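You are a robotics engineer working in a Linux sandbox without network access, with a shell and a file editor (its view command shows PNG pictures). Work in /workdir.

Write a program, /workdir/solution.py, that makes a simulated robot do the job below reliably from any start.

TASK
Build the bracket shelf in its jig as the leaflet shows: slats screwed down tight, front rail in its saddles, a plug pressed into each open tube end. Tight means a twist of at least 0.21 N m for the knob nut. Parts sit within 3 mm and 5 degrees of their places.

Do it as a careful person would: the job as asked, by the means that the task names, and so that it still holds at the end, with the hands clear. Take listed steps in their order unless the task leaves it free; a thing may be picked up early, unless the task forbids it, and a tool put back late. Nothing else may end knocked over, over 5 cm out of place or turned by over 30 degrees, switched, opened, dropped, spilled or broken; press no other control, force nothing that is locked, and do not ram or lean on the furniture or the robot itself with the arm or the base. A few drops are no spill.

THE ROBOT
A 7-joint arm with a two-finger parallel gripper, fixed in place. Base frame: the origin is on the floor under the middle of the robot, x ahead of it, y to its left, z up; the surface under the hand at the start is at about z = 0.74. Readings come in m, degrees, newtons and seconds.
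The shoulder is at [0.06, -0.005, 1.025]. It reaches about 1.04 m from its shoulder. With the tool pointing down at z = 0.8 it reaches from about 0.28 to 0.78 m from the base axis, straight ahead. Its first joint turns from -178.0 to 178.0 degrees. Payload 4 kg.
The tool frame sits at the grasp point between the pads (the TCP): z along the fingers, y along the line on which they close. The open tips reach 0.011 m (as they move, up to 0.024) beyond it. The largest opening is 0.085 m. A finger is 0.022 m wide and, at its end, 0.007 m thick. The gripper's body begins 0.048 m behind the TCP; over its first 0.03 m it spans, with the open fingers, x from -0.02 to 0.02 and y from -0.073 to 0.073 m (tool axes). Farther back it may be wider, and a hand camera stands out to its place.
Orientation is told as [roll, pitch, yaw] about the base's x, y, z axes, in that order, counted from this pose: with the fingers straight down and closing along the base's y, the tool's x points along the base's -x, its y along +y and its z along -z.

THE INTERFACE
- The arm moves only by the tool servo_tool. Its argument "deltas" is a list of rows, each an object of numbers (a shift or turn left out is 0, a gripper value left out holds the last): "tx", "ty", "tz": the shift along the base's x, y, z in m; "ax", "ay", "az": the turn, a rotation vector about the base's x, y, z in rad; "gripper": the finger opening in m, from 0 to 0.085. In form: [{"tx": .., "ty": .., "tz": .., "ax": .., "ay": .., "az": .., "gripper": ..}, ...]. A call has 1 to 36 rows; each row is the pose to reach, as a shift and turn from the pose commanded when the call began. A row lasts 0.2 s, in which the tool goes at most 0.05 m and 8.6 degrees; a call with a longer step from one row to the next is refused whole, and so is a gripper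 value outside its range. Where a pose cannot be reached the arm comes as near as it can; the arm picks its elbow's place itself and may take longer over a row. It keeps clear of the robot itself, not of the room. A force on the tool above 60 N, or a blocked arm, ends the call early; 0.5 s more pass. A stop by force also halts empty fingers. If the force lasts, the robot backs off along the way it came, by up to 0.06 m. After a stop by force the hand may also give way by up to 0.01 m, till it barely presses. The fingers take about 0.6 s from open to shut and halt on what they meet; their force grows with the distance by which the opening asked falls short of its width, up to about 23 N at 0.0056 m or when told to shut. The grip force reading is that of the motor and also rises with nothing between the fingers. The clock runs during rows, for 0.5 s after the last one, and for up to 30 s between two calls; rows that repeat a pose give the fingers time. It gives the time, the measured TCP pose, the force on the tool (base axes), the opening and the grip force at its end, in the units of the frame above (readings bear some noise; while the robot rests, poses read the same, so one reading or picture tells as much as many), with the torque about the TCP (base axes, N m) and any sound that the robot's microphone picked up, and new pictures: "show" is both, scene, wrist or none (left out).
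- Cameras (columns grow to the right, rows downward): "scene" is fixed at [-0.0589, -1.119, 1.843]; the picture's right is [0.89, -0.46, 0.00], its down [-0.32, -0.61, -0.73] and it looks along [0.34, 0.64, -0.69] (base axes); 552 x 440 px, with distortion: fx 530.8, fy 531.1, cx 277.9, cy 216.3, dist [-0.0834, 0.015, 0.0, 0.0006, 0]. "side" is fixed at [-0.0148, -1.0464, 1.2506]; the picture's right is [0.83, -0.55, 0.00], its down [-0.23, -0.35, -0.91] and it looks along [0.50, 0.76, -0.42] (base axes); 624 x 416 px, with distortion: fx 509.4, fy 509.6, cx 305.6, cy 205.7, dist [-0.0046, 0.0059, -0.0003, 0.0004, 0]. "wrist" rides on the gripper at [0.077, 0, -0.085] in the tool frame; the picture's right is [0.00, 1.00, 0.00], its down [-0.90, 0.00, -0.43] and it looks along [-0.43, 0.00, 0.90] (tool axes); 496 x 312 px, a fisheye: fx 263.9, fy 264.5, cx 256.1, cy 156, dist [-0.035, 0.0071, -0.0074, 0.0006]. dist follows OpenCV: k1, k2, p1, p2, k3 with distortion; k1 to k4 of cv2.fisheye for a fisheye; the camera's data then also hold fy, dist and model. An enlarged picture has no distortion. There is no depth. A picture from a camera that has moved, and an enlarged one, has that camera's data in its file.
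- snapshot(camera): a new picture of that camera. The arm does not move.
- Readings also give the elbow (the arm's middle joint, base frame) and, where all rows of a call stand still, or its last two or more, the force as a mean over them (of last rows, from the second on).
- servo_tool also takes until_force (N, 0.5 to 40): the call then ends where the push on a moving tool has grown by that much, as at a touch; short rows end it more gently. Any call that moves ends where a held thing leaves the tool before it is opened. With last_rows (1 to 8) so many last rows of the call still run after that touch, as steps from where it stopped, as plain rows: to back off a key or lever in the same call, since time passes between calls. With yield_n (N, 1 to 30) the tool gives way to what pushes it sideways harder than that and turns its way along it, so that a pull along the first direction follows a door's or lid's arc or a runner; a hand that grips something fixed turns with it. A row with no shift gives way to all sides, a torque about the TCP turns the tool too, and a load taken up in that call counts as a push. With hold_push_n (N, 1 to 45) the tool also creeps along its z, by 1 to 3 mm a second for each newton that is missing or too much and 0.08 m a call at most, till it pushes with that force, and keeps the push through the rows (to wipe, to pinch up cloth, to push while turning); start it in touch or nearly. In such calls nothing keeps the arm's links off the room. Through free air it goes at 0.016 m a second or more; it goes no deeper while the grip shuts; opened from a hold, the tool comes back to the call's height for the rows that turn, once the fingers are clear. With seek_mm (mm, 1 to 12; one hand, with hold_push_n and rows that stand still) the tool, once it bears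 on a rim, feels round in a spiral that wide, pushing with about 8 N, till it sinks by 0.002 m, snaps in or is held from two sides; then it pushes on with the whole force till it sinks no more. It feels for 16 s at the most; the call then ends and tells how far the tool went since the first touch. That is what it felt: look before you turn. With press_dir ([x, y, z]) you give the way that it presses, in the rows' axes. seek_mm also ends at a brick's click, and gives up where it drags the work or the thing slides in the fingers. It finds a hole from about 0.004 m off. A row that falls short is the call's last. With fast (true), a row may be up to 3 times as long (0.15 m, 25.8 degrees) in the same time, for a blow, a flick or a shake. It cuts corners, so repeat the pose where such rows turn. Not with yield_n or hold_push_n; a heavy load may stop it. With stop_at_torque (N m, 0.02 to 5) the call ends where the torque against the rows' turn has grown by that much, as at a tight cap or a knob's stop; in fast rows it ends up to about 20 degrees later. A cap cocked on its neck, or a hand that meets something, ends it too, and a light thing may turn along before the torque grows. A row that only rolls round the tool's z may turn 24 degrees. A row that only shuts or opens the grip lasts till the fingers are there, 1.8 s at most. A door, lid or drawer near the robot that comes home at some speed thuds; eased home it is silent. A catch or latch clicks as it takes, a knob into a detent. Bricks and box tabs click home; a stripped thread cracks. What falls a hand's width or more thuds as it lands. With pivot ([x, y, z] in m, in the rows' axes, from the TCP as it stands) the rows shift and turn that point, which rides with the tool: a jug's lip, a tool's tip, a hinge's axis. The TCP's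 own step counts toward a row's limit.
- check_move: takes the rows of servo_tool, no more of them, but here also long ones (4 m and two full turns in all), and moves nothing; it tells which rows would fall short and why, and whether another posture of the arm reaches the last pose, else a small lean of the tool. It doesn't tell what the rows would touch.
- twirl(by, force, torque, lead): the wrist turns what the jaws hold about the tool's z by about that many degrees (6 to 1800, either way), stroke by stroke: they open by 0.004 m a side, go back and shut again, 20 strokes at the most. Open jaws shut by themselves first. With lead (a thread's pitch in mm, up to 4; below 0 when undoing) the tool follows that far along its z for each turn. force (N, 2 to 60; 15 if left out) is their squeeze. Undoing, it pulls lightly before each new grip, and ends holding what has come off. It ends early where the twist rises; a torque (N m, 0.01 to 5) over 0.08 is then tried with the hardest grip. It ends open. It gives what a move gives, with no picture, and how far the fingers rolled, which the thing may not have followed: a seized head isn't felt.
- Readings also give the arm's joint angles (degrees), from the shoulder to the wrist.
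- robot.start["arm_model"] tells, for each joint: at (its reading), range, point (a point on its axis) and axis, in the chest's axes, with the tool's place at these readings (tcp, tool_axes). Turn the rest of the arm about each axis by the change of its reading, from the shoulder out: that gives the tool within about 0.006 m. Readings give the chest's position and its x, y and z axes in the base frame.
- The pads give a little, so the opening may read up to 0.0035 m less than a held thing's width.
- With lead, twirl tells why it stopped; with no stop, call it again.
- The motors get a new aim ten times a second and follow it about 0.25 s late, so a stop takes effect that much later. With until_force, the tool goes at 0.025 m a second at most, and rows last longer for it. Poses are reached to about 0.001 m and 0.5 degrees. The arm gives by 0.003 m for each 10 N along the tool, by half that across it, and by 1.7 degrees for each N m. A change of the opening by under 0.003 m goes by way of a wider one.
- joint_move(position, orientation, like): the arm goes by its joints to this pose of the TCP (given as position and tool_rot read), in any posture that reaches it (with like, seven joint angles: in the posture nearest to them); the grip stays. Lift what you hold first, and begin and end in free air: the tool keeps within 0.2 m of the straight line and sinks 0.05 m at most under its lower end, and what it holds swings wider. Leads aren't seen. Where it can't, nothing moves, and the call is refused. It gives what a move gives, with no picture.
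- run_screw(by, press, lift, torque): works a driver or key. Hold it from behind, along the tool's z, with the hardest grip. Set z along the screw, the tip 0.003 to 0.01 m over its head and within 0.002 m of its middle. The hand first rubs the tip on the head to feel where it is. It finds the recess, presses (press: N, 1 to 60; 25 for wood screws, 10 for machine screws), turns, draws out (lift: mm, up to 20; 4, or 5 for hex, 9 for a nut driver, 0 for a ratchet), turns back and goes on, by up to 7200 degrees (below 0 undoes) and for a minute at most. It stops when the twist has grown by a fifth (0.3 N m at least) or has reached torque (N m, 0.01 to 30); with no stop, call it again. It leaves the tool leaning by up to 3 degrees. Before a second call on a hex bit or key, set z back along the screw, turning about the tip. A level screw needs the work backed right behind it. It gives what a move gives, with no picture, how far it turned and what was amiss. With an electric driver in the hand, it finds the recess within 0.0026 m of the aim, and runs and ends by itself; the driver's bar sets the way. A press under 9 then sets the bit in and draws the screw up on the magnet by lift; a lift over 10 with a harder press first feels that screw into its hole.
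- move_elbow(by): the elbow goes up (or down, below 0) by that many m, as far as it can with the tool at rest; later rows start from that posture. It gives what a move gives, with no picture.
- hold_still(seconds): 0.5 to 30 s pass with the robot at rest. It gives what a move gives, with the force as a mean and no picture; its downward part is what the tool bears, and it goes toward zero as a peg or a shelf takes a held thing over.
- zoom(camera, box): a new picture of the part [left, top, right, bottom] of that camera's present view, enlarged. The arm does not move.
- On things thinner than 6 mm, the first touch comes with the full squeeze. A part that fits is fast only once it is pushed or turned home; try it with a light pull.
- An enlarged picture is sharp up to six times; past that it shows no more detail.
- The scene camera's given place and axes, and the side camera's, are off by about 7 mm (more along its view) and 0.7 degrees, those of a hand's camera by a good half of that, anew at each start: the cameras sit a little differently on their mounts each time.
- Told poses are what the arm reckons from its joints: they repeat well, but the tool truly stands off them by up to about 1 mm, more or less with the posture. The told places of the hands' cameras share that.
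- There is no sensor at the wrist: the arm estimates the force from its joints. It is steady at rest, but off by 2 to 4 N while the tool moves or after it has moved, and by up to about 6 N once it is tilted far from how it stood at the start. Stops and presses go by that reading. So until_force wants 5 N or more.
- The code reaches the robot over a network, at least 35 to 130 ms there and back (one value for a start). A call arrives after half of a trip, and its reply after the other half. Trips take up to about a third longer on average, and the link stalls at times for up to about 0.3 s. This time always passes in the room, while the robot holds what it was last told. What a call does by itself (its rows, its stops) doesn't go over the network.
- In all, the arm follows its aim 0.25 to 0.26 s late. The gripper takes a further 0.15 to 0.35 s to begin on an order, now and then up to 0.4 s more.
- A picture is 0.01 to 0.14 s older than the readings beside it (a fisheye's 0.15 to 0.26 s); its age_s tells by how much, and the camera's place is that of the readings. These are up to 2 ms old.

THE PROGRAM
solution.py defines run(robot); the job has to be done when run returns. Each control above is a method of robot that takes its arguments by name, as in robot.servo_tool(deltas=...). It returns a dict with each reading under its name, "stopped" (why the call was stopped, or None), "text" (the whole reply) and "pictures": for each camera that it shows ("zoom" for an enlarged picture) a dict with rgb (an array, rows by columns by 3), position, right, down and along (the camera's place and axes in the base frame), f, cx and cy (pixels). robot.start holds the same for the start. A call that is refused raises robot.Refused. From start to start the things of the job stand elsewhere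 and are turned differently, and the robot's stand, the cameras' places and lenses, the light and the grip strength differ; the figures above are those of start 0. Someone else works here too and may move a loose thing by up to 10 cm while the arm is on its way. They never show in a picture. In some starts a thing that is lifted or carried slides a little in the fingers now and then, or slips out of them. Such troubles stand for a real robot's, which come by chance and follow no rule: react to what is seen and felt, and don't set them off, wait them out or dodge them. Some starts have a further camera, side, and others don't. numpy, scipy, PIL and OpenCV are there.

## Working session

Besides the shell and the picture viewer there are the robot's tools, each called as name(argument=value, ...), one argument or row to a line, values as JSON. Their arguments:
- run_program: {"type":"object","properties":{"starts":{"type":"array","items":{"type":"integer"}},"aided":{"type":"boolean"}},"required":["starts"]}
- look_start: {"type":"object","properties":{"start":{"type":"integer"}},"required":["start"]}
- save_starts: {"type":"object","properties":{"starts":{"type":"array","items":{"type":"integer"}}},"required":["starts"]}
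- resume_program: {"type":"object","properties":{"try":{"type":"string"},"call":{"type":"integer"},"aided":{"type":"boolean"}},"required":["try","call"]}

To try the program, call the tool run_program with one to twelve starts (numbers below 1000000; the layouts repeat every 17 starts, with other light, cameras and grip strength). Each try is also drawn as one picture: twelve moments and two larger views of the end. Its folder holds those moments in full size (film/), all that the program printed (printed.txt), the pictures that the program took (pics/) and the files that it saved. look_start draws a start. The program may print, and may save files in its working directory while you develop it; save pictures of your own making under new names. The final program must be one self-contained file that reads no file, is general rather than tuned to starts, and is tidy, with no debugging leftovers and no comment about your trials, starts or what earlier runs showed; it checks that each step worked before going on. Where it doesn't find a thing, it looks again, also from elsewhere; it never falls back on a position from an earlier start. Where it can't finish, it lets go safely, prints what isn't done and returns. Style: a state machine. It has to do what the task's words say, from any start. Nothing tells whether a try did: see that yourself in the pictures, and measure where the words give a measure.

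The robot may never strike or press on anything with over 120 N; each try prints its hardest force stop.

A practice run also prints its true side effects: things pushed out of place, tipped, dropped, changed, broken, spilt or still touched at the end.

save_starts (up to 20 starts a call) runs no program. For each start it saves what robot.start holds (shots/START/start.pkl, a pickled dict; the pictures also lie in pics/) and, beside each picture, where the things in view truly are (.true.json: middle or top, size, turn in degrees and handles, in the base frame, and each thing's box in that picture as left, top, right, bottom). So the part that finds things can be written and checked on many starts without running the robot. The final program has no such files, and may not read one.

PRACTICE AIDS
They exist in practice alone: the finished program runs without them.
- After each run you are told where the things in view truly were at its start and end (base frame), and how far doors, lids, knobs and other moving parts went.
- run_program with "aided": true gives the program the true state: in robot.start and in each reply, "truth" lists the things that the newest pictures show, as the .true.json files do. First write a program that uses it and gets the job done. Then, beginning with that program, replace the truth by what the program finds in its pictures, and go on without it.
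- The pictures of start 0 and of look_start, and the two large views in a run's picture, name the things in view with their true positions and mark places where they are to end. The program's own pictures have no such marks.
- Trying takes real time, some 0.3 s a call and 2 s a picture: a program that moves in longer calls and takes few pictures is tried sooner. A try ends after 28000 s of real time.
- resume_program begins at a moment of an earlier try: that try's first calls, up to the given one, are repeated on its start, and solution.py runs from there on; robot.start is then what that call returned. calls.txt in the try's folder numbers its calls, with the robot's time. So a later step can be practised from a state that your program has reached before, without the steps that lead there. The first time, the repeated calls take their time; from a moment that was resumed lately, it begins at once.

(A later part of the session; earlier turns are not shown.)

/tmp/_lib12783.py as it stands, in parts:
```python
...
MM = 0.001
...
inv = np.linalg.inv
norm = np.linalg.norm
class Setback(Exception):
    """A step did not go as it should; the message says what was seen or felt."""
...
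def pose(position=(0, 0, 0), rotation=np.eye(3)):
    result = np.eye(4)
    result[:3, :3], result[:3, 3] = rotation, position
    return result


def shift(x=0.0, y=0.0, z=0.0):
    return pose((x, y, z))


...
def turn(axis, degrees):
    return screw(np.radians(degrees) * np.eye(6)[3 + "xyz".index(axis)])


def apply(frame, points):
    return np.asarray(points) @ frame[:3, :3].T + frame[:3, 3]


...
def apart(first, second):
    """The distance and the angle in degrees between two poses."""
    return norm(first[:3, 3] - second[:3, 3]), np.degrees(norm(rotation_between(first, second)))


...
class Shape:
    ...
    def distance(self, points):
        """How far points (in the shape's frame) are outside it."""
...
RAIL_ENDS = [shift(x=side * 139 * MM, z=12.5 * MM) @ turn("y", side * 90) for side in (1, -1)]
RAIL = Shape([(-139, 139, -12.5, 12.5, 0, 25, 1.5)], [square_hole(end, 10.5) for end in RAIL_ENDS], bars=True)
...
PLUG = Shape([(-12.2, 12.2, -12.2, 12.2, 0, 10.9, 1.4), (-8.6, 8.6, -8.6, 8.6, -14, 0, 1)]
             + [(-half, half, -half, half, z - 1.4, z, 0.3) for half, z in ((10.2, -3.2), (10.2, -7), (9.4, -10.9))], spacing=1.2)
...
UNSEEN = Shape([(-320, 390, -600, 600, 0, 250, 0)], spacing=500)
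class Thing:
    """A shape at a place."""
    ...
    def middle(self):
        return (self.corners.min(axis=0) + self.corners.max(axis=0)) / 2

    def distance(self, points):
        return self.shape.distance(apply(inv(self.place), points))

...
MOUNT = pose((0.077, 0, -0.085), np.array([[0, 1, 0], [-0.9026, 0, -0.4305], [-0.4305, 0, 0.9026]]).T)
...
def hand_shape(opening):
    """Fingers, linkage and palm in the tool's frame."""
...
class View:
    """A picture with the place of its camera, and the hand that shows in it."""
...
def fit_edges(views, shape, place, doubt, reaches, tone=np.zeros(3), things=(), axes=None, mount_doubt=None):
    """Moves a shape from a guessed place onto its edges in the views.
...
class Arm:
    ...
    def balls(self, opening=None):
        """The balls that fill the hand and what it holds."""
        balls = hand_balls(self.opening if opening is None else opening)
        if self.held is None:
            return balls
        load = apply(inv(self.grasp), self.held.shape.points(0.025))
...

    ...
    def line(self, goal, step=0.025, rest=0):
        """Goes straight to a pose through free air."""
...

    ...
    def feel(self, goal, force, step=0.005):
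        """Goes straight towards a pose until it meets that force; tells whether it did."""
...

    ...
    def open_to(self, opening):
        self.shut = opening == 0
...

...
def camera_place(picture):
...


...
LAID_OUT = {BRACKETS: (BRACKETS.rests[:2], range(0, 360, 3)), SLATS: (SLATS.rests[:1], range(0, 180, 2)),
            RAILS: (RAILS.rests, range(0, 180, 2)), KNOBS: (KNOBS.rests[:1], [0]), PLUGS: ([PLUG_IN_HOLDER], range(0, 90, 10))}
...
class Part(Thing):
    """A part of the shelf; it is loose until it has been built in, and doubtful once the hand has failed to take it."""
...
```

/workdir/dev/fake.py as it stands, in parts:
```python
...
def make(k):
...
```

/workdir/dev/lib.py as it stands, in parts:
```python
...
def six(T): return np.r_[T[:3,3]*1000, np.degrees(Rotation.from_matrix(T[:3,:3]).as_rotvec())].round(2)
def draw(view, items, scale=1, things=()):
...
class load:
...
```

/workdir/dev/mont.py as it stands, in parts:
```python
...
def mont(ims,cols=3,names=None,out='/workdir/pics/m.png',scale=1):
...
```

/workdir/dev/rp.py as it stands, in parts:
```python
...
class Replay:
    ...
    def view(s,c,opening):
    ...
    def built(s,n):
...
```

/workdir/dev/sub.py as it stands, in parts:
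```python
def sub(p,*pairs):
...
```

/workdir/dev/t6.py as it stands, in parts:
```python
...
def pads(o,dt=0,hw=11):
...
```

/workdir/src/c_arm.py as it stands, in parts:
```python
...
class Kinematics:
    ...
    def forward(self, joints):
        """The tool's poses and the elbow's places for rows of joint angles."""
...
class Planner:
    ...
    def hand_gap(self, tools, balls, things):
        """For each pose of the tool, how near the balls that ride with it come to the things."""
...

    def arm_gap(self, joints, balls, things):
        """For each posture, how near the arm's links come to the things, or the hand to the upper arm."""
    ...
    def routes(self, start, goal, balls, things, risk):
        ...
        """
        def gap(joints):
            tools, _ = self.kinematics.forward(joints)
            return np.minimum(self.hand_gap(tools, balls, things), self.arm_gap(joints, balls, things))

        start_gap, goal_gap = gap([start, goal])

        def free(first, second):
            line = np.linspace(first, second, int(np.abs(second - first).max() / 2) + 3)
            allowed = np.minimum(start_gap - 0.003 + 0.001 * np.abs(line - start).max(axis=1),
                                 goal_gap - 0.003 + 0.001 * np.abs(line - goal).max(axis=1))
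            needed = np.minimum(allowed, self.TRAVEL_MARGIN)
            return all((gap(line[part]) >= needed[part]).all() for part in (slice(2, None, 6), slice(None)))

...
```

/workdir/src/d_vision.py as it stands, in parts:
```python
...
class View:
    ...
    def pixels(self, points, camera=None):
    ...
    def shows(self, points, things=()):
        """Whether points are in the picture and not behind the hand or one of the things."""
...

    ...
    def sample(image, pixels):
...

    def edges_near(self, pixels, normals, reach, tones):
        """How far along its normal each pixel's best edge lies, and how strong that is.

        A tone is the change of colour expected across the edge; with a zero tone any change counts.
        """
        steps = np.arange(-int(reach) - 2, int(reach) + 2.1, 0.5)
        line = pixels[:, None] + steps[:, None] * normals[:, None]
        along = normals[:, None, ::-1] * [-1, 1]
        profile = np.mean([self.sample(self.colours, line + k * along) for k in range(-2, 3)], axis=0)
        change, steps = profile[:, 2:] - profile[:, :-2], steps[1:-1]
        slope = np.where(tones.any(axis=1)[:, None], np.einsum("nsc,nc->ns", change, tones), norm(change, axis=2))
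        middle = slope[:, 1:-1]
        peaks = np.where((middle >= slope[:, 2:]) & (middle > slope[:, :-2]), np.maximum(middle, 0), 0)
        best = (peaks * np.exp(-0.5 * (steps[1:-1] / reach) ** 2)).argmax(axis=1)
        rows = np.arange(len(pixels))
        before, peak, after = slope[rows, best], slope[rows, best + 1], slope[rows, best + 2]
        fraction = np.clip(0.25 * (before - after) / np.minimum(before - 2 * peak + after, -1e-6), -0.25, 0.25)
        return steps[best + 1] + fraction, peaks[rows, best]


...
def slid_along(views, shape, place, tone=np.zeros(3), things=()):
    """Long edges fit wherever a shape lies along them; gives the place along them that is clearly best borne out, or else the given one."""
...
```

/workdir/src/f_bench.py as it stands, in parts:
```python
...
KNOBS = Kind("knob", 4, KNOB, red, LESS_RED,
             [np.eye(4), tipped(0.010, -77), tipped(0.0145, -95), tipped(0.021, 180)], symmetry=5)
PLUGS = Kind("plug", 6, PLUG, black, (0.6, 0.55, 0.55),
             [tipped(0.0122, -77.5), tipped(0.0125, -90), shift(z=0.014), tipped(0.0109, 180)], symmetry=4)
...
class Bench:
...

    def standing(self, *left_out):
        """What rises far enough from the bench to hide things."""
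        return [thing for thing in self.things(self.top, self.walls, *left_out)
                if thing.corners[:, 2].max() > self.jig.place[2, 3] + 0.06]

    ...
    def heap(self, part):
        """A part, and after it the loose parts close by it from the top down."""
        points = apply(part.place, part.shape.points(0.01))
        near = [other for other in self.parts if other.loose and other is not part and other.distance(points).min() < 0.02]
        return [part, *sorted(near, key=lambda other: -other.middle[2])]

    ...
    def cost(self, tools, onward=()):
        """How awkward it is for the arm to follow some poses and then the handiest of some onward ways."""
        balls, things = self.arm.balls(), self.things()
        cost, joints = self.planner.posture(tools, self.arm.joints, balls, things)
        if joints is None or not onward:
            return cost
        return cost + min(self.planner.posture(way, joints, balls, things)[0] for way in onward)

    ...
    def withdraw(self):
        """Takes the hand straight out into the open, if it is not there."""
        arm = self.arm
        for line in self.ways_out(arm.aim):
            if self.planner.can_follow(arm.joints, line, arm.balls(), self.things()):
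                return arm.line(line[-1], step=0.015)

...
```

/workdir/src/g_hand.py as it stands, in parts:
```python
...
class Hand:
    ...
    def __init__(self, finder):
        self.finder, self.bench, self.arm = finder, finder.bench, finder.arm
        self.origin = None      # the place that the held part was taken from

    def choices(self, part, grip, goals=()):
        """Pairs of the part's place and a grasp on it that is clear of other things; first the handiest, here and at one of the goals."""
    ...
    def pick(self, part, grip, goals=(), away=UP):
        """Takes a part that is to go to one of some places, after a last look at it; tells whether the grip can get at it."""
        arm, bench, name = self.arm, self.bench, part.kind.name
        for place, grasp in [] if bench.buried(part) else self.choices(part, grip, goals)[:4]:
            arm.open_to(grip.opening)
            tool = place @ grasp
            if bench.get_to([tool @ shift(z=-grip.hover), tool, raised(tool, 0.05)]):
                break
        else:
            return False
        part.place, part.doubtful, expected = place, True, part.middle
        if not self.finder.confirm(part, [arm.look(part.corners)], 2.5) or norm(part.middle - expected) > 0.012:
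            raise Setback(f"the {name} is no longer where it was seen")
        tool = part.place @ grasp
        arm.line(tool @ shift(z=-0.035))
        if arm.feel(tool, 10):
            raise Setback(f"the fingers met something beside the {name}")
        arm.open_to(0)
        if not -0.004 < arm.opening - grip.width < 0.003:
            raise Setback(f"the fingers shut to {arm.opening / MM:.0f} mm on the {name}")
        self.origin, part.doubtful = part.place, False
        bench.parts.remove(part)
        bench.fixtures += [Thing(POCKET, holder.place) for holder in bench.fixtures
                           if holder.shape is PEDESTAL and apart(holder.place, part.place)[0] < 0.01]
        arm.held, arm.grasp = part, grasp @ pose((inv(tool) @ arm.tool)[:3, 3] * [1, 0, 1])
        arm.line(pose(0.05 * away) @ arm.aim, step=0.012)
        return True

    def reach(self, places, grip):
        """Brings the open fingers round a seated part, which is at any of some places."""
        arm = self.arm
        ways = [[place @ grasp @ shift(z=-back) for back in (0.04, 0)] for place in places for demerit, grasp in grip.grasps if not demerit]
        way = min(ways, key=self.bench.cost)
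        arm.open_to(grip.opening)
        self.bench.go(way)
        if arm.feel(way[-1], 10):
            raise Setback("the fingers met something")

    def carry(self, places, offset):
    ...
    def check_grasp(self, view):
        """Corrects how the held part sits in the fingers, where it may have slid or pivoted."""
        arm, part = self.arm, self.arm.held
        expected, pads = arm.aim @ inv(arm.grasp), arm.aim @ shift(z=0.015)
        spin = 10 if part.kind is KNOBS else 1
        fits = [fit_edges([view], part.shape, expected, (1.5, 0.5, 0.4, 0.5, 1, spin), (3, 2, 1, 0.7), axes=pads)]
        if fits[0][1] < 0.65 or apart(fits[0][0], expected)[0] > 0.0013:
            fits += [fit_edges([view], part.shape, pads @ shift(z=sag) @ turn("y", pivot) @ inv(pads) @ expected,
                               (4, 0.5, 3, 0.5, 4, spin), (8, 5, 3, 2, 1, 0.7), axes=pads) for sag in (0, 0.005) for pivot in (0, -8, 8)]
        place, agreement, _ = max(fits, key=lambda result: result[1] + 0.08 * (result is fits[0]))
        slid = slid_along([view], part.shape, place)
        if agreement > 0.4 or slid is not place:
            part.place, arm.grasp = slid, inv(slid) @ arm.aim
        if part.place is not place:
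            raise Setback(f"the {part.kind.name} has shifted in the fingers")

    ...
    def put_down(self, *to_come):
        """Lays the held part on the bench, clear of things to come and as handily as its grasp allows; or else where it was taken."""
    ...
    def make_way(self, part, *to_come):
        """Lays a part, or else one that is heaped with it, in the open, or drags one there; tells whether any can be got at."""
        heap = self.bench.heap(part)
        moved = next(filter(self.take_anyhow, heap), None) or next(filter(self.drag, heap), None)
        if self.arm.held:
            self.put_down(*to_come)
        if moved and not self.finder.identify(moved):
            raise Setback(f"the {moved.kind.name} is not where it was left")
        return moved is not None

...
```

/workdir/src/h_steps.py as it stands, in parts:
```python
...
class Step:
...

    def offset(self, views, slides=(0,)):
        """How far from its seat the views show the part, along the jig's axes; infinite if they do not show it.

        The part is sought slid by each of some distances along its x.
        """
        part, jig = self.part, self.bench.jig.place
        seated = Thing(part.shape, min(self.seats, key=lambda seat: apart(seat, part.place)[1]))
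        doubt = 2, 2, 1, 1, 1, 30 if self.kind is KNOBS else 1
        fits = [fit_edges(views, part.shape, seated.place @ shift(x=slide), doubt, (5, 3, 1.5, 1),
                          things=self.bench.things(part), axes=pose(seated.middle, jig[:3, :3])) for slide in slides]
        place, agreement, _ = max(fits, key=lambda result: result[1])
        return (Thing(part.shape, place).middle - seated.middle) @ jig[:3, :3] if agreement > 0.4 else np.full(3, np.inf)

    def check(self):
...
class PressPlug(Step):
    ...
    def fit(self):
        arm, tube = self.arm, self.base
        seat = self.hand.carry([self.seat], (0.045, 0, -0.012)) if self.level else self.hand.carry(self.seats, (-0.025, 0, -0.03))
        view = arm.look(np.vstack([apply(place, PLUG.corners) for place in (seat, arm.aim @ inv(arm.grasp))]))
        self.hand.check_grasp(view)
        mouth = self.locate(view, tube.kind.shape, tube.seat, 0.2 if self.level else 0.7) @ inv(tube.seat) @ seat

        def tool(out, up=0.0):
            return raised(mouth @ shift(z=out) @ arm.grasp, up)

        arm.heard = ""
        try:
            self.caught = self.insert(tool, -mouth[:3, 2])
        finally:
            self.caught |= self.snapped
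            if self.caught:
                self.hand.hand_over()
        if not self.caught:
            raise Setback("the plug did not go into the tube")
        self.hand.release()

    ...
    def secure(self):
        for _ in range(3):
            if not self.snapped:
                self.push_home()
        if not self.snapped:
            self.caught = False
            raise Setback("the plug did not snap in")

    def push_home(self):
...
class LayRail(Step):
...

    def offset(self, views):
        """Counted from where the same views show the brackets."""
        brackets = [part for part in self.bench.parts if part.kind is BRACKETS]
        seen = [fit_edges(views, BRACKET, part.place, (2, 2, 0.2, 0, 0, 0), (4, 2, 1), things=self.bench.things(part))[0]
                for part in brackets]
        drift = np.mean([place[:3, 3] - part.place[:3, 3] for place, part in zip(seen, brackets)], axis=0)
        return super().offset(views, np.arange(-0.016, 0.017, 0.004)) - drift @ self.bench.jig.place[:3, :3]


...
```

View /workdir/pics/m.png

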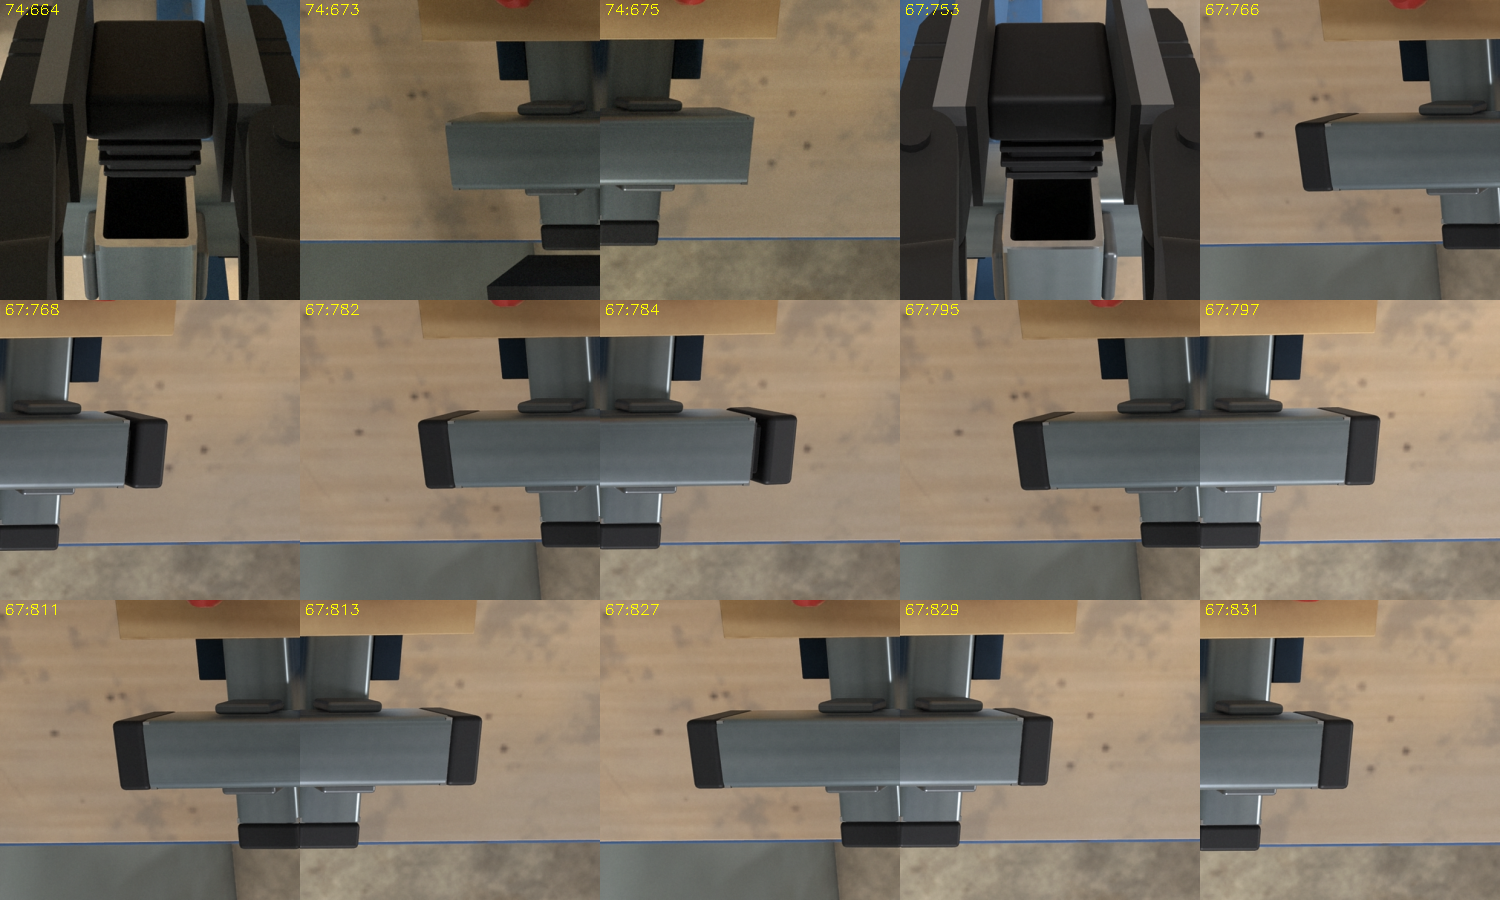

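```bash
cd /workdir; cat > /tmp/r2.py <<'EOF'
exec(open('/workdir/dev/rp.py').read())
out=[]
for run in sys.argv[2:]:
  R=Replay(run); S=R.job.steps
  for c,t,kind in R.P:
    if kind!='zoom': continue
    j=json.load(open(R.d[c][:-3]+'json')); tool=camera_place(j)@inv(MOUNT)
    for n in (2,3,4,5,13,14):
      st=S[n]; g=st.grip.grasps[0][1]
      for seat in ([st.seat] if st.level else st.seats):
        T=seat@g@pose((0.045,0,-0.012) if st.level else (-0.025,0,-0.03)); d,a=apart(T,tool)
        if d<0.006 and a<4:
          v=R.view(c,0.025); out.append(dict(run=run,c=c,n=n,picture=v.picture,camera=v.camera,aim=R.arm.aim.copy(),grasp=inv(seat)@R.arm.aim@inv(pose((0.045,0,-0.012) if st.level else (-0.025,0,-0.03))),nominal=g,J=R.J,seat=seat))
pickle.dump(out,open(sys.argv[1],'wb')); print(len(out))
EOF
(timeout 500 python3 /tmp/r2.py /tmp/ih1.pkl 051_start67 051_start68 051_start70 051_start71 047_start63 047_start64 & timeout 500 python3 /tmp/r2.py /tmp/ih2.pkl 051_start72 051_start73 051_start74 047_start65 047_start66; wait) 2>&1 | tail -5
cat > /tmp/r3.py <<'EOF'
exec(open('/workdir/dev/lib.py').read())
D=pickle.load(open(sys.argv[1],'rb'))
for d in D:
    v=View(d['picture'],d['camera'],Thing(hand_shape(0.027),d['aim'])); ex=d['aim']@inv(d['nominal']); pads=d['aim']@shift(z=0.015)
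    t=time.time(); f0=fit_edges([v],PLUG,ex,(1.5,0.5,0.4,0.5,1,1),(3,2,1,0.7),axes=pads)
    F=[fit_edges([v],PLUG,pads@shift(x*MM,0,z*MM)@turn('y',p)@inv(pads)@ex,(2,0.5,2,0.5,4,1),(2,1,0.7),axes=pads) for x in (-4,-2,0,2,4) for z in (-4,-2,0,2,4,6) for p in (0,)]
    b=max(F,key=lambda f:f[1]); rel=lambda p:six(inv(pads)@p@inv(ex)@pads)[[0,1,2,4]].round(1)
    print(d['run'][-2:],d['c'],d['n'],rel(f0[0]),round(f0[1],2),'|',rel(b[0]),round(b[1],2),f'{time.time()-t:.1f}s' ,'<<<' if b[1]>f0[1]+0.04 else '')
EOF
(timeout 300 python3 /tmp/r3.py /tmp/ih1.pkl > /tmp/o1 & timeout 300 python3 /tmp/r3.py /tmp/ih2.pkl > /tmp/o2; wait); cat /tmp/o1 /tmp/o2 | tr -s ' '
```

```text
31
36
67 175 2 [ 0.5 0.3 -0. 0.3] 0.92 | [ 1.1 0.2 -0.7 -0.1] 0.93 0.3s 
67 198 3 [0. 0.3 0.1 0.1] 0.98 | [-0.4 0.3 0.5 0.5] 0.98 0.3s 
67 239 4 [-0.8 0.3 0.1 -0.1] 0.94 | [-2. 0.3 1.4 1.7] 0.97 0.3s 
67 279 5 [0.2 0.2 0.3 0. ] 0.95 | [-1.4 0.2 1.8 2.7] 0.99 0.3s 
67 662 13 [-1.3 0.2 0. -0.4] 0.94 | [-1.9 0.3 -0.8 2.3] 0.94 0.3s 
67 753 14 [ 0.1 0.3 0.1 -0. ] 0.95 | [-0.8 0.3 1.1 -1. ] 0.95 0.3s 
68 161 2 [-0.1 0.3 0.4 0.4] 0.96 | [ 0.4 0.3 0.2 -1.1] 0.97 0.3s 
68 182 3 [0.5 0.4 0.3 0.2] 0.94 | [-0.4 0.2 1.4 1.1] 0.96 0.3s 
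68 225 4 [-0.5 0.1 0.1 -0.7] 0.96 | [-0.1 0.2 -0.3 -1.1] 0.97 0.3s 
68 267 5 [-0.5 0.2 0.2 -0.6] 0.94 | [-1.9 0.2 1.6 2.4] 0.98 0.3s 
68 507 13 [-0. 0.1 0.2 -0. ] 0.92 | [ 0.3 0.1 -1.5 3.9] 0.96 0.3s <<<
68 616 14 [0.4 0.3 0.4 0.2] 0.94 | [ 0.2 0.2 0.9 -0.6] 0.94 0.3s 
70 172 2 [ 0. 0.2 -0. 0.4] 0.92 | [-0.3 0.2 0.2 1. ] 0.93 0.3s 
70 193 3 [-0. 0.3 -0. 0.3] 0.96 | [-0.3 0.2 0.1 0.8] 0.97 0.3s 
70 234 4 [-0.9 0.2 0.2 0.4] 0.94 | [-0.5 0.2 -0.1 2.2] 1.0 0.3s <<<
70 277 5 [-0.7 0.2 0.2 0.8] 0.95 | [-1.6 0.2 1.2 2.2] 0.99 0.3s <<<
70 855 13 [0.3 0.2 0.2 0. ] 0.92 | [ 0.9 0.1 -1.4 2.8] 0.95 0.3s 
70 944 14 [-0. 0.1 0.4 0.7] 0.64 | [-0.3 0.2 3.3 2. ] 0.92 0.3s <<<
71 247 2 [ 0.3 0.4 -0.2 0.2] 0.89 | [ 0.8 0.3 -1.3 0.4] 0.89 0.3s 
71 269 3 [ 0.4 0.4 -0.1 0.2] 0.85 | [ 1. 0.3 -1. -0.1] 0.86 0.3s 
71 429 4 [0.6 0.4 0.2 0.6] 0.77 | [ 0.3 0.3 -1.4 0.7] 0.83 0.3s <<<
71 472 5 [-0. 0.2 0.4 -0.2] 0.94 | [-0.4 0.3 1. -0.8] 0.94 0.3s 
71 739 13 [-0.3 0.3 -0.2 -0.2] 0.93 | [ 0.3 0.3 -2.3 3.6] 0.96 0.3s 
71 845 14 [-0.2 0.3 0.1 -0.5] 0.92 | [-0.2 0.3 0.4 2. ] 0.94 0.3s 
63 143 2 [ 0.3 0.2 0.1 -0.2] 0.9 | [ 0.6 0.2 -0.2 -0.7] 0.9 0.3s 
63 170 3 [-0.5 0.2 -0.1 0.5] 0.91 | [ 0.9 0.1 -1.3 -1.5] 0.95 0.3s 
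63 210 4 [-0.4 0.2 0.2 0.2] 0.95 | [-1.8 0.2 1.5 2.5] 0.97 0.3s 
63 250 5 [-1. 0.2 0.1 -0.3] 0.89 | [-2.1 0.3 1. 2. ] 0.92 0.3s 
63 481 13 [ 0.7 -0. 0.4 0.3] 0.85 | [-1.2 0.2 2.5 -0.6] 0.93 0.3s <<<
63 570 14 [-0.4 0.2 0.2 0. ] 0.92 | [-1.1 0.2 0.9 -0.7] 0.95 0.3s 
64 146 2 [ 0.1 0.2 -0.1 0.3] 0.91 | [ 0.5 0.1 -0.6 0.3] 0.92 0.3s 
64 168 3 [ 0. 0.2 -0. 0.1] 0.91 | [ 0.7 0.1 -0.9 -0.3] 0.93 0.3s 
64 210 4 [ 0.1 0.2 0.2 -0.3] 0.86 | [-1.3 0.2 1.3 2.7] 0.95 0.3s <<<
64 253 5 [-0.7 0.2 -0. -0.3] 0.96 | [-0.7 0.2 0.1 -1. ] 0.95 0.3s 
64 510 13 [ 0.2 0.2 0.1 -0.2] 0.93 | [-0.4 0.2 -0.7 3. ] 0.99 0.3s <<<
64 603 14 [-0.5 0.2 0.2 -0. ] 0.97 | [-0.5 0.2 0.2 -0.1] 0.97 0.3s 
72 128 2 [-0.6 0.3 -0.2 0.3] 0.9 | [ 0. 0.2 -1.1 0.3] 0.92 0.3s 
72 155 3 [0.4 0.1 0.2 0.1] 0.91 | [ 0.9 0.1 -0.1 -0.8] 0.91 0.3s 
72 196 4 [ 0. 0.2 0.3 -0. ] 0.96 | [-1.7 0.3 2. 2.5] 0.99 0.3s 
72 235 5 [0.1 0.3 0.2 0.3] 0.96 | [-1.2 0.3 1.2 2.7] 0.99 0.3s 
72 480 13 [-0.5 0.3 0.1 -0.4] 0.93 | [-0.9 0.3 0.6 -1.7] 0.94 0.3s 
72 573 14 [-0.5 0.2 0. -0. ] 0.93 | [-0.6 0.2 0.1 -0.4] 0.93 0.3s 
73 153 2 [-0.6 0.2 -0.1 0.2] 0.89 | [-1.8 0.2 0.3 3.7] 0.9 0.3s 
73 174 3 [-0.4 0.2 -0.1 0.4] 0.91 | [ 1.2 0.1 -1.6 -1.7] 0.96 0.3s <<<
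73 215 4 [ 0. 0.2 -0. -0.3] 0.89 | [-0.7 0.1 0.4 2.6] 0.93 0.3s <<<
73 355 5 [-0.4 0.1 0.4 -0.1] 0.93 | [-0.7 0.1 0.9 -0.6] 0.93 0.3s 
73 658 13 [-0.7 0.1 0. -0.3] 0.95 | [ 0.1 0.1 -2.2 3.1] 0.98 0.3s 
73 762 14 [-0.2 0.1 -0.3 -0. ] 0.93 | [ 0.1 0.1 -0.8 0.6] 0.93 0.3s 
73 967 14 [ 0.1 0.2 0.2 -0.2] 0.54 | [0.2 0.2 1. 3.6] 0.55 0.3s 
74 207 2 [ 0.2 0.3 -0.1 0.4] 0.88 | [ 0.8 0.2 -1. 0.2] 0.88 0.3s 
74 228 3 [-0.2 0.3 -0.1 0.2] 0.92 | [-0.1 0.3 -0.3 0.6] 0.93 0.3s 
74 384 4 [ 0.4 0.3 -0.1 -0.2] 0.83 | [ 0.5 0.3 -0.4 0.3] 0.83 0.3s 
74 435 5 [-0.8 0.3 -0. 0.2] 0.96 | [-0.3 0.2 -0.5 0.2] 0.96 0.3s 
74 664 13 [-0.4 0.3 0.1 -0.1] 0.91 | [-0.6 0.3 0.3 -0.7] 0.91 0.3s 
74 766 13 [-1.1 0.3 -0.1 -0.2] 0.91 | [-1.5 0.3 0.3 -0.9] 0.9 0.3s 
65 358 2 [ 0.1 0.2 -0.1 0. ] 0.9 | [-1.1 0.2 0.4 3.2] 0.93 0.3s 
65 379 3 [ 0. 0.2 -0.1 0.4] 0.95 | [-0.7 0.2 0.3 1.8] 0.95 0.3s 
65 426 4 [-0.3 0.2 0.1 0.4] 0.93 | [-1.3 0.2 1. 2.2] 0.99 0.3s <<<
65 467 5 [-0.3 0.3 0. 0.3] 0.85 | [-1. 0.2 0.8 1.4] 0.91 0.3s <<<
65 843 13 [-0.8 0.2 -0.3 -0.4] 0.95 | [-0.5 0.2 -2.1 3.2] 0.95 0.3s 
65 931 14 [-0.9 0.2 -0.4 -0.4] 0.86 | [-1. 0.2 -0.5 1.5] 0.91 0.3s <<<
66 181 2 [-0.3 0.3 0.1 0. ] 0.93 | [-0.1 0.2 -0.1 -0.1] 0.93 0.3s 
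66 203 3 [0.6 0.3 0. 0.3] 0.93 | [-0.9 0.4 0.9 3.7] 0.98 0.3s <<<
66 242 4 [-0.5 0.4 -0.1 -0.1] 0.89 | [-0.2 0.4 -0.5 -0.5] 0.91 0.3s 
66 417 5 [-0.6 0.3 0.4 0.6] 0.88 | [-1.4 0.3 -0.2 4.8] 0.97 0.3s <<<
66 650 13 [-0.4 0.3 0. -0.1] 0.93 | [ 0.3 0.2 -2.2 4.3] 0.94 0.3s 
66 752 14 [-0.3 0.2 0.3 0.1] 0.95 | [-0.9 0.3 1. 0. ] 0.95 0.3s 
```

```bash
cd /workdir; python3 - <<'EOF'
exec(open('/workdir/dev/sub.py').read())
sub('g_hand.py',
('''        spin = 10 if part.kind is KNOBS else 1
        fits = [fit_edges([view], part.shape, expected, (1.5, 0.5, 0.4, 0.5, 1, spin), (3, 2, 1, 0.7), axes=pads)]
        if fits[0][1] < 0.65 or apart(fits[0][0], expected)[0] > 0.0013:
            fits += [fit_edges([view], part.shape, pads @ shift(z=sag) @ turn("y", pivot) @ inv(pads) @ expected,
                               (4, 0.5, 3, 0.5, 4, spin), (8, 5, 3, 2, 1, 0.7), axes=pads) for sag in (0, 0.005) for pivot in (0, -8, 8)]
        place, agreement, _ = max(fits, key=lambda result: result[1] + 0.08 * (result is fits[0]))
        slid = slid_along([view], part.shape, place)
        if agreement > 0.4 or slid is not place:
''','''
        def fitted(sag, pivot, doubts, reaches, handicap):
            guess = pads @ shift(z=sag * MM) @ turn("y", pivot) @ inv(pads) @ expected
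            doubt = doubts[0], 0.5, doubts[1], 0.5, doubts[2], 10 if part.kind is KNOBS else 1
            place, agreement, _ = fit_edges([view], part.shape, guess, doubt, reaches, axes=pads)
            return agreement - handicap, place

        fits = [fitted(0, 0, (1.5, 0.4, 1), (3, 2, 1, 0.7), 0)]
        if fits[0][0] < (0.8 if part.kind is PLUGS else 0.65) or apart(fits[0][1], expected)[0] > 0.0013:
            fits += [fitted(sag, 0, (1, 1, 1), (2, 1, 0.7), 0.05) for sag in range(2, 10, 2)]
            fits += [fitted(sag, pivot, (4, 3, 4), (8, 5, 3, 2, 1, 0.7), 0.08) for sag in (0, 5) for pivot in (0, -8, 8)]
        merit, place = max(fits, key=lambda pair: pair[0])
        slid = slid_along([view], part.shape, place)
        if merit > 0.35 or slid is not place:
'''),
('''        if arm.feel(tool, 10):
            raise Setback(f"the fingers met something beside the {name}")
        arm.open_to(0)
        if not -0.004 < arm.opening - grip.width < 0.003:
            raise Setback(f"the fingers shut to {arm.opening / MM:.0f} mm on the {name}")
''','''        if arm.feel(tool, 10):
            self.back_out(tool, grip, f"the fingers met something beside the {name}")
        arm.open_to(0)
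        if not -0.004 < arm.opening - grip.width < 0.003:
            self.back_out(tool, grip, f"the fingers shut to {arm.opening / MM:.0f} mm on the {name}")
'''),
('''    def reach(self, places, grip):''','''    def back_out(self, tool, grip, reason):
        """Gives up a grasp, and leaves the way the hand came."""
        self.arm.open_to(grip.opening)
        self.arm.line(tool @ shift(z=-grip.hover), step=0.015)
        raise Setback(reason)

    def reach(self, places, grip):'''),
('''            raise Setback("the fingers met something")
''','''            self.back_out(way[-1], grip, "the fingers met something")
'''),
('''        """Lays a part, or else one that is heaped with it, in the open, or drags one there; tells whether any can be got at."""
        heap = self.bench.heap(part)
        moved = next(filter(self.take_anyhow, heap), None) or next(filter(self.drag, heap), None)
        if self.arm.held:
            self.put_down(*to_come)
''','''        """Lays a part or one that is heaped with it in the open, small ones first, or drags one there; tells whether any can be got at."""
        heap = sorted(self.bench.heap(part), key=lambda other: not other.kind.small)
        takeable = [other for other in heap if other is not self.put_back]
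        moved = next(filter(self.take_anyhow, takeable), None) or next(filter(self.drag, heap), None)
        self.put_back = None
        if self.arm.held:
            self.put_down(*to_come)
            self.put_back = moved if moved.place is self.origin else None
'''),
('''        self.origin = None      # the place that the held part was taken from
''','''        self.origin = None      # the place that the held part was taken from
        self.put_back = None    # a part for which no better place has just been found
'''))
sub('c_arm.py',
('''        def gap(joints):
            tools, _ = self.kinematics.forward(joints)
            return np.minimum(self.hand_gap(tools, balls, things), self.arm_gap(joints, balls, things))

        start_gap, goal_gap = gap([start, goal])
''','''        # The arm may begin inside the room that is kept clear, so that is judged apart from what is solid.
        groups = [[thing for thing in things if (thing.shape is not UNSEEN) == solid] for solid in (True, False)]

        def gap(joints):
            tools, _ = self.kinematics.forward(joints)
            return np.transpose([np.minimum(self.hand_gap(tools, balls, group), self.arm_gap(joints, balls, group))
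                                 for group in groups if group])

        start_gap, goal_gap = gap([start, goal])
'''),
('''            allowed = np.minimum(start_gap - 0.003 + 0.001 * np.abs(line - start).max(axis=1),
                                 goal_gap - 0.003 + 0.001 * np.abs(line - goal).max(axis=1))
''','''            allowed = np.minimum(start_gap - 0.003 + 0.001 * np.abs(line - start).max(axis=1, keepdims=True),
                                 goal_gap - 0.003 + 0.001 * np.abs(line - goal).max(axis=1, keepdims=True))
'''))
sub('f_bench.py',
('''    def standing(self, *left_out):''','''    def solids(self):
        return [thing for thing in self.things() if thing.shape is not UNSEEN]

    def standing(self, *left_out):'''),
('''        balls, things = self.arm.balls(), self.things()
        back = -tool[:3, 2]''','''        balls, things = self.arm.balls(), self.solids()
        back = -tool[:3, 2]'''),
('''arm.balls(), self.things()):
                return arm.line(line[-1], step=0.015)''','''arm.balls(), self.solids()):
                return arm.line(line[-1], step=0.015)'''),
('''other.distance(points).min() < 0.02]''','''other.distance(points).min() < 0.028]'''))
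sub('h_steps.py',
('''    def offset(self, views, slides=(0,)):
        """How far from its seat the views show the part, along the jig's axes; infinite if they do not show it.

        The part is sought slid by each of some distances along its x.
        """
        part, jig = self.part, self.bench.jig.place
        seated = Thing(part.shape, min(self.seats, key=lambda seat: apart(seat, part.place)[1]))
        doubt = 2, 2, 1, 1, 1, 30 if self.kind is KNOBS else 1
        fits = [fit_edges(views, part.shape, seated.place @ shift(x=slide), doubt, (5, 3, 1.5, 1),
                          things=self.bench.things(part), axes=pose(seated.middle, jig[:3, :3])) for slide in slides]
        place, agreement, _ = max(fits, key=lambda result: result[1])
        return (Thing(part.shape, place).middle - seated.middle) @ jig[:3, :3] if agreement > 0.4 else np.full(3, np.inf)
''','''    def seen_at(self, views, seat, axes):
        """The place near a seat that the views show the part at, and the share of its edges that agree."""
        doubt = 2, 2, 1, 1, 1, 30 if self.kind is KNOBS else 1
        return fit_edges(views, self.kind.shape, seat, doubt, (5, 3, 1.5, 1), things=self.bench.things(self.part), axes=axes)[:2]

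    def offset(self, views):
        """How far from its seat the views show the part, along the jig's axes; infinite if they do not show it."""
        part, jig = self.part, self.bench.jig.place
        seated = Thing(part.shape, min(self.seats, key=lambda seat: apart(seat, part.place)[1]))
        place, agreement = self.seen_at(views, seated.place, pose(seated.middle, jig[:3, :3]))
        return (Thing(part.shape, place).middle - seated.middle) @ jig[:3, :3] if agreement > 0.4 else np.full(3, np.inf)
'''),
('''    def offset(self, views):
        """Counted from''','''    def seen_at(self, views, seat, axes):
        """The rail has slid as far as puts a clear edge across its top at both ends, be there plugs or not."""
        slides = np.arange(-0.03, 0.03, 0.0005)
        contrasts = [np.max([view.contrasts(seat @ shift(end[0, 3], 0, 0.025), slides) for view in views], axis=0) for end in RAIL_ENDS]
        slid = seat @ shift(x=slides[np.argmax(np.prod(contrasts, axis=0) * np.min(contrasts, axis=0))])
        things = [thing for thing in self.bench.things(self.part) if thing.shape is not PLUG]
        return fit_edges(views, RAIL, slid, (2, 0.5, 1, 1, 1, 1), (3, 1.5, 1), things=things, axes=axes)[:2]

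    def offset(self, views):
        """Counted from'''),
('''super().offset(views, np.arange(-0.016, 0.017, 0.004))''','''super().offset(views)'''),
('''            self.caught = False
            raise Setback("the plug did not snap in")
''','''            self.caught, self.part.doubtful = False, True
            raise Setback("the plug did not snap in")
        self.part.place = min(self.seats, key=lambda seat: apart(seat, self.part.place)[1])
'''),
('''(0.045, 0, -0.012)''','''(0.037, 0, -0.005)'''))
sub('d_vision.py',
('''    def edges_near(self, pixels''','''    def contrasts(self, frame, steps):
        """How much the colour changes along a frame's x, across a strip at each of some steps from its origin."""
        points = np.stack(np.meshgrid((-1.2 * MM, 1.2 * MM), steps, np.linspace(-6, 6, 5) * MM, indexing="ij"), axis=-1)
        points = apply(frame, np.stack([points[..., 0] + points[..., 1], points[..., 2], 0 * points[..., 2]], axis=-1))
        before, after = (self.sample(self.colours, self.pixels(side)).mean(axis=1) for side in points)
        return norm(after - before, axis=1) * self.shows(points[0, :, 2])

    def edges_near(self, pixels'''))
EOF
cat > /tmp/r4.py <<'EOF'
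exec(open('/workdir/dev/rp.py').read())
for run in sys.argv[1:]:
  R=Replay(run); R.built(13); st=R.job.steps[12]; P=R.P; out=[]
  for i in range(len(P)-1):
    (c,t,k),(c2,t2,k2)=P[i],P[i+1]
    if k==k2=='zoom' and c2==c+2 and P[i-1][2]=='snapshot' and t>1000:
        j=json.load(open(R.d[c][:-3]+'json'))
        if abs(j['position'][2]-1.2)>0.01 or len(out)>15: continue
        V=[R.view(x,0.042) for x in (c,c2)]; o=st.offset(V)*1000
        out.append(f'{c}:{o[0]:.1f},{o[1]:.1f},{o[2]:.1f}')
  print(run[-2:],' '.join(out))
EOF
(timeout 300 python3 /tmp/r4.py 051_start67 051_start68 051_start70 051_start71 > /tmp/o1 2>&1 & timeout 300 python3 /tmp/r4.py 051_start72 051_start73 051_start74 047_start63 047_start64 047_start65 > /tmp/o2 2>&1; wait); cat /tmp/o1 /tmp/o2 | cut -c1-600
```

```text
67 625:-1.0,0.4,-0.1 674:-0.6,-7.8,0.2 690:-0.9,-0.7,0.0 703:-1.0,-3.6,0.1 719:-0.9,-0.3,0.1 766:-0.5,7.5,0.1 782:-0.4,-0.9,0.0 795:-0.5,1.6,0.1 811:-0.3,0.7,0.2 827:-0.5,11.2,0.3 852:-0.4,11.1,0.3 934:-0.6,11.2,0.1 1000:-0.5,11.0,0.0 1066:-0.5,11.1,0.2 1132:-0.5,11.2,0.3 1198:-0.5,11.1,0.3
68 443:-1.0,-2.6,-0.2 471:-0.9,0.4,-0.2 527:-1.2,-6.1,-0.2
70 589:-0.9,3.5,-0.2 603:-0.9,0.8,-0.1 645:-0.9,1.5,-0.2 661:-0.9,-0.2,-0.2 759:-0.9,-0.3,-0.0 867:-0.5,-7.8,-0.3 882:-0.8,0.8,0.1 895:-1.1,-2.7,-0.1 910:-0.9,0.7,-0.1 957:-0.8,17.5,-0.1 972:-1.0,0.3,-0.3 986:-0.9,-1.1,-0.1 999:-0.9,-2.7,-0.0 1014:-0.9,-0.2,-0.3 1027:-0.8,-1.2,0.0 1041:-0.9,-2.6,0.0
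71 672:-0.8,-1.7,0.1 688:-0.8,-1.6,0.1 704:-0.8,-1.3,0.1 751:-0.8,-9.3,0.3 767:-0.8,-0.7,0.2 780:-0.9,-2.7,0.2 796:-0.7,-0.8,0.2 812:-0.8,-1.1,0.1 857:-0.8,5.5,0.3 873:-0.7,-0.2,0.4 886:-0.8,2.2,0.3 902:-0.8,0.5,0.2
72 411:-0.9,-3.4,-0.3 427:-1.0,-1.4,-0.2 443:-1.0,-0.0,-0.2 492:-0.8,-6.7,-0.1 508:-0.9,-0.2,-0.0 521:-1.1,-2.5,0.0 537:-0.7,-0.2,0.1 585:-0.1,7.0,-0.2 601:-0.7,-1.5,-0.0 614:-0.9,1.9,-0.3
73 608:-1.0,0.7,-0.2 623:-0.9,-0.2,-0.4 670:-0.9,-7.3,0.0 685:-0.9,-0.7,-0.3 699:-0.9,0.4,-0.5 712:-1.1,-1.2,-0.1 727:-0.9,0.4,-0.2 775:inf,inf,inf 790:-0.9,0.5,-0.2 804:-1.0,-2.7,-0.2 819:-0.9,0.5,-0.4 833:-0.9,-3.2,-0.1 848:-0.9,-9.0,-0.3 862:-0.8,-0.4,-0.3 876:-0.9,-4.9,0.2 891:-0.8,-9.7,-0.4
74 609:-0.9,-4.3,-0.2 627:-0.9,0.3,-0.2 673:-0.9,0.1,-0.2 778:-0.9,-8.5,0.3 795:-0.7,-0.3,-0.0 808:-0.8,-3.6,0.1 825:-0.7,-0.3,0.0 900:-0.7,-0.3,-0.0 969:-0.6,-0.2,0.1 1040:-0.8,0.1,-0.1 1109:-0.7,-0.2,-0.0 1179:-0.8,-0.0,-0.0 1248:-0.7,-0.1,-0.1 1318:-0.8,-0.1,-0.0 1390:-0.8,-0.2,-0.0
63 428:-0.7,-2.5,0.2 443:-0.9,0.3,-0.0 494:-1.5,-10.1,0.1 508:-0.9,-0.3,0.2 521:-1.2,-2.5,-0.1 536:-0.9,0.3,-0.0 583:-1.0,7.2,0.1 598:-0.9,-0.1,0.1 611:-1.0,1.5,0.1
64 459:-0.9,-2.5,-0.2 475:-0.9,-1.2,-0.0 522:-0.6,-8.3,0.0 538:-0.9,0.1,-0.2 551:-0.6,-2.0,-0.2 567:-0.6,0.3,-0.3 615:-0.6,5.3,-0.0 631:-0.6,-0.6,0.3 644:-1.0,2.0,0.0 660:-0.7,-0.1,-0.0
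65 791:-0.3,-1.3,-0.3 806:-1.0,0.6,-0.6 855:-1.1,-6.3,-0.4 869:-0.9,-0.5,-0.3 882:-1.0,-3.5,-0.2 897:-0.9,0.6,-0.3 944:-0.4,7.0,-0.2 959:-1.0,1.1,-0.5 973:-0.9,-1.2,-0.2 986:-1.1,1.0,-0.3
```

```bash
cd /workdir; cat > /tmp/r5.py <<'EOF'
exec(open('/workdir/dev/rp.py').read())
R=Replay('051_start73'); R.built(13); st=R.job.steps[12]
V=[R.view(x,0.042) for x in (775,777)]; seat=st.seat
slides=np.arange(-0.03,0.03,0.001)
for end in RAIL_ENDS: print(np.max([v.contrasts(seat@shift(end[0,3],0,0.025),slides) for v in V],axis=0).round().astype(int))
p,a=st.seen_at(V,seat,pose(seat[:3,3],R.J[:3,:3])); print(six(inv(seat)@p),a)
EOF
timeout 100 python3 /tmp/r5.py
cat > /tmp/r6.py <<'EOF'
import sys; sys.argv=sys.argv[:1]
exec(open('/workdir/dev/rp.py').read())
R0=Replay('051_start69'); parts=[(p.kind.name,p.place) for p in R0.bench.parts]; J=R0.J; fx=[t.place for t in R0.bench.fixtures[3:5]]
exec(open('/workdir/dev/fake.py').read())
R,job=make(1); K={k.name:k for k in LAID_OUT}; job.finder.true=[Part(K[n],p) for n,p in parts]; job.finder.J=J; job.finder.leaf=inv(J)@fx[1]
k=min((p for p in job.finder.true if p.kind is KNOBS),key=lambda p:norm(p.middle-(0.22,-0.471,0.75)))
k.place=shift(0.229-k.middle[0],-0.545-k.middle[1])@k.place
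t=time.time(); job.run(); print(R.t,R.worst[:4],time.time()-t)
EOF
timeout 400 python3 /tmp/r6.py 2>&1 | cut -c1-300
```

```text
[ 1  1  1  1  0  0  1  1  0  1  1  1  1  1  0  1  1  1  0  0  1  0  1  1  1  1  1  1  1  0  1  1  1  1  1  1  1  1  1  0  0  0  0  1  0  1 31 37 31  1  1  0  1  1  0  1
 57 81 70  2]
[ 2  2  0  0  1  0  1  1  3  4  1  4  3  1  1  1  1  0  2  1  1  1  1  1  1  1  2  1  2  2  1  1  1  0  1  1  0  1  1  0  1  1  1  2  1  1 37 52 41  1  1  1  1  1  1  1
  1  1  1  1]
[16.64  0.78 -0.12 -0.23 -0.33 -0.18] 0.3050568380992442
   put knob [-109. -314.   -0.  -41.] -> [-155. -355.    0.  -45.] up 1.0
   put knob [ -72. -222.   -0.  169.] -> [125.   5.  -0. 180.] up 1.0
638.4479880944978 [(np.float64(-3.1), "plug in the rail's left end", ['open_to', 'push_home', '_ph2', 'secure']), (np.float64(-3.1), "plug in the rail's right end", ['open_to', 'push_home', '_ph2', 'secure'])] 32.5822319984436
```

```bash
cd /workdir; cat > /tmp/r5.py <<'EOF'
exec(open('/workdir/dev/rp.py').read())
R=Replay('051_start73'); R.built(13); st=R.job.steps[12]; ims=[]
for c in (775,804,670):
    V=[R.view(x,0.042) for x in (c,c+2)]; seat=st.seat
    p,a=st.seen_at(V,seat,pose(seat[:3,3],R.J[:3,:3])); print(six(inv(seat)@p),a)
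    ims+=[cv2.resize(draw(v,[(RAIL,p)]),(420,420),interpolation=cv2.INTER_AREA) for v in V]
mont(ims[:4],4)
EOF
timeout 100 python3 /tmp/r5.py
```

```text
[16.64  0.78 -0.12 -0.23 -0.33 -0.18] 0.3050568380992442
[-2.8   2.43 -0.19  1.23  0.23  0.24] 0.7953385418784573
[-7.41  2.42  0.05  1.13 -0.22 -0.09] 0.8136527775007375
```

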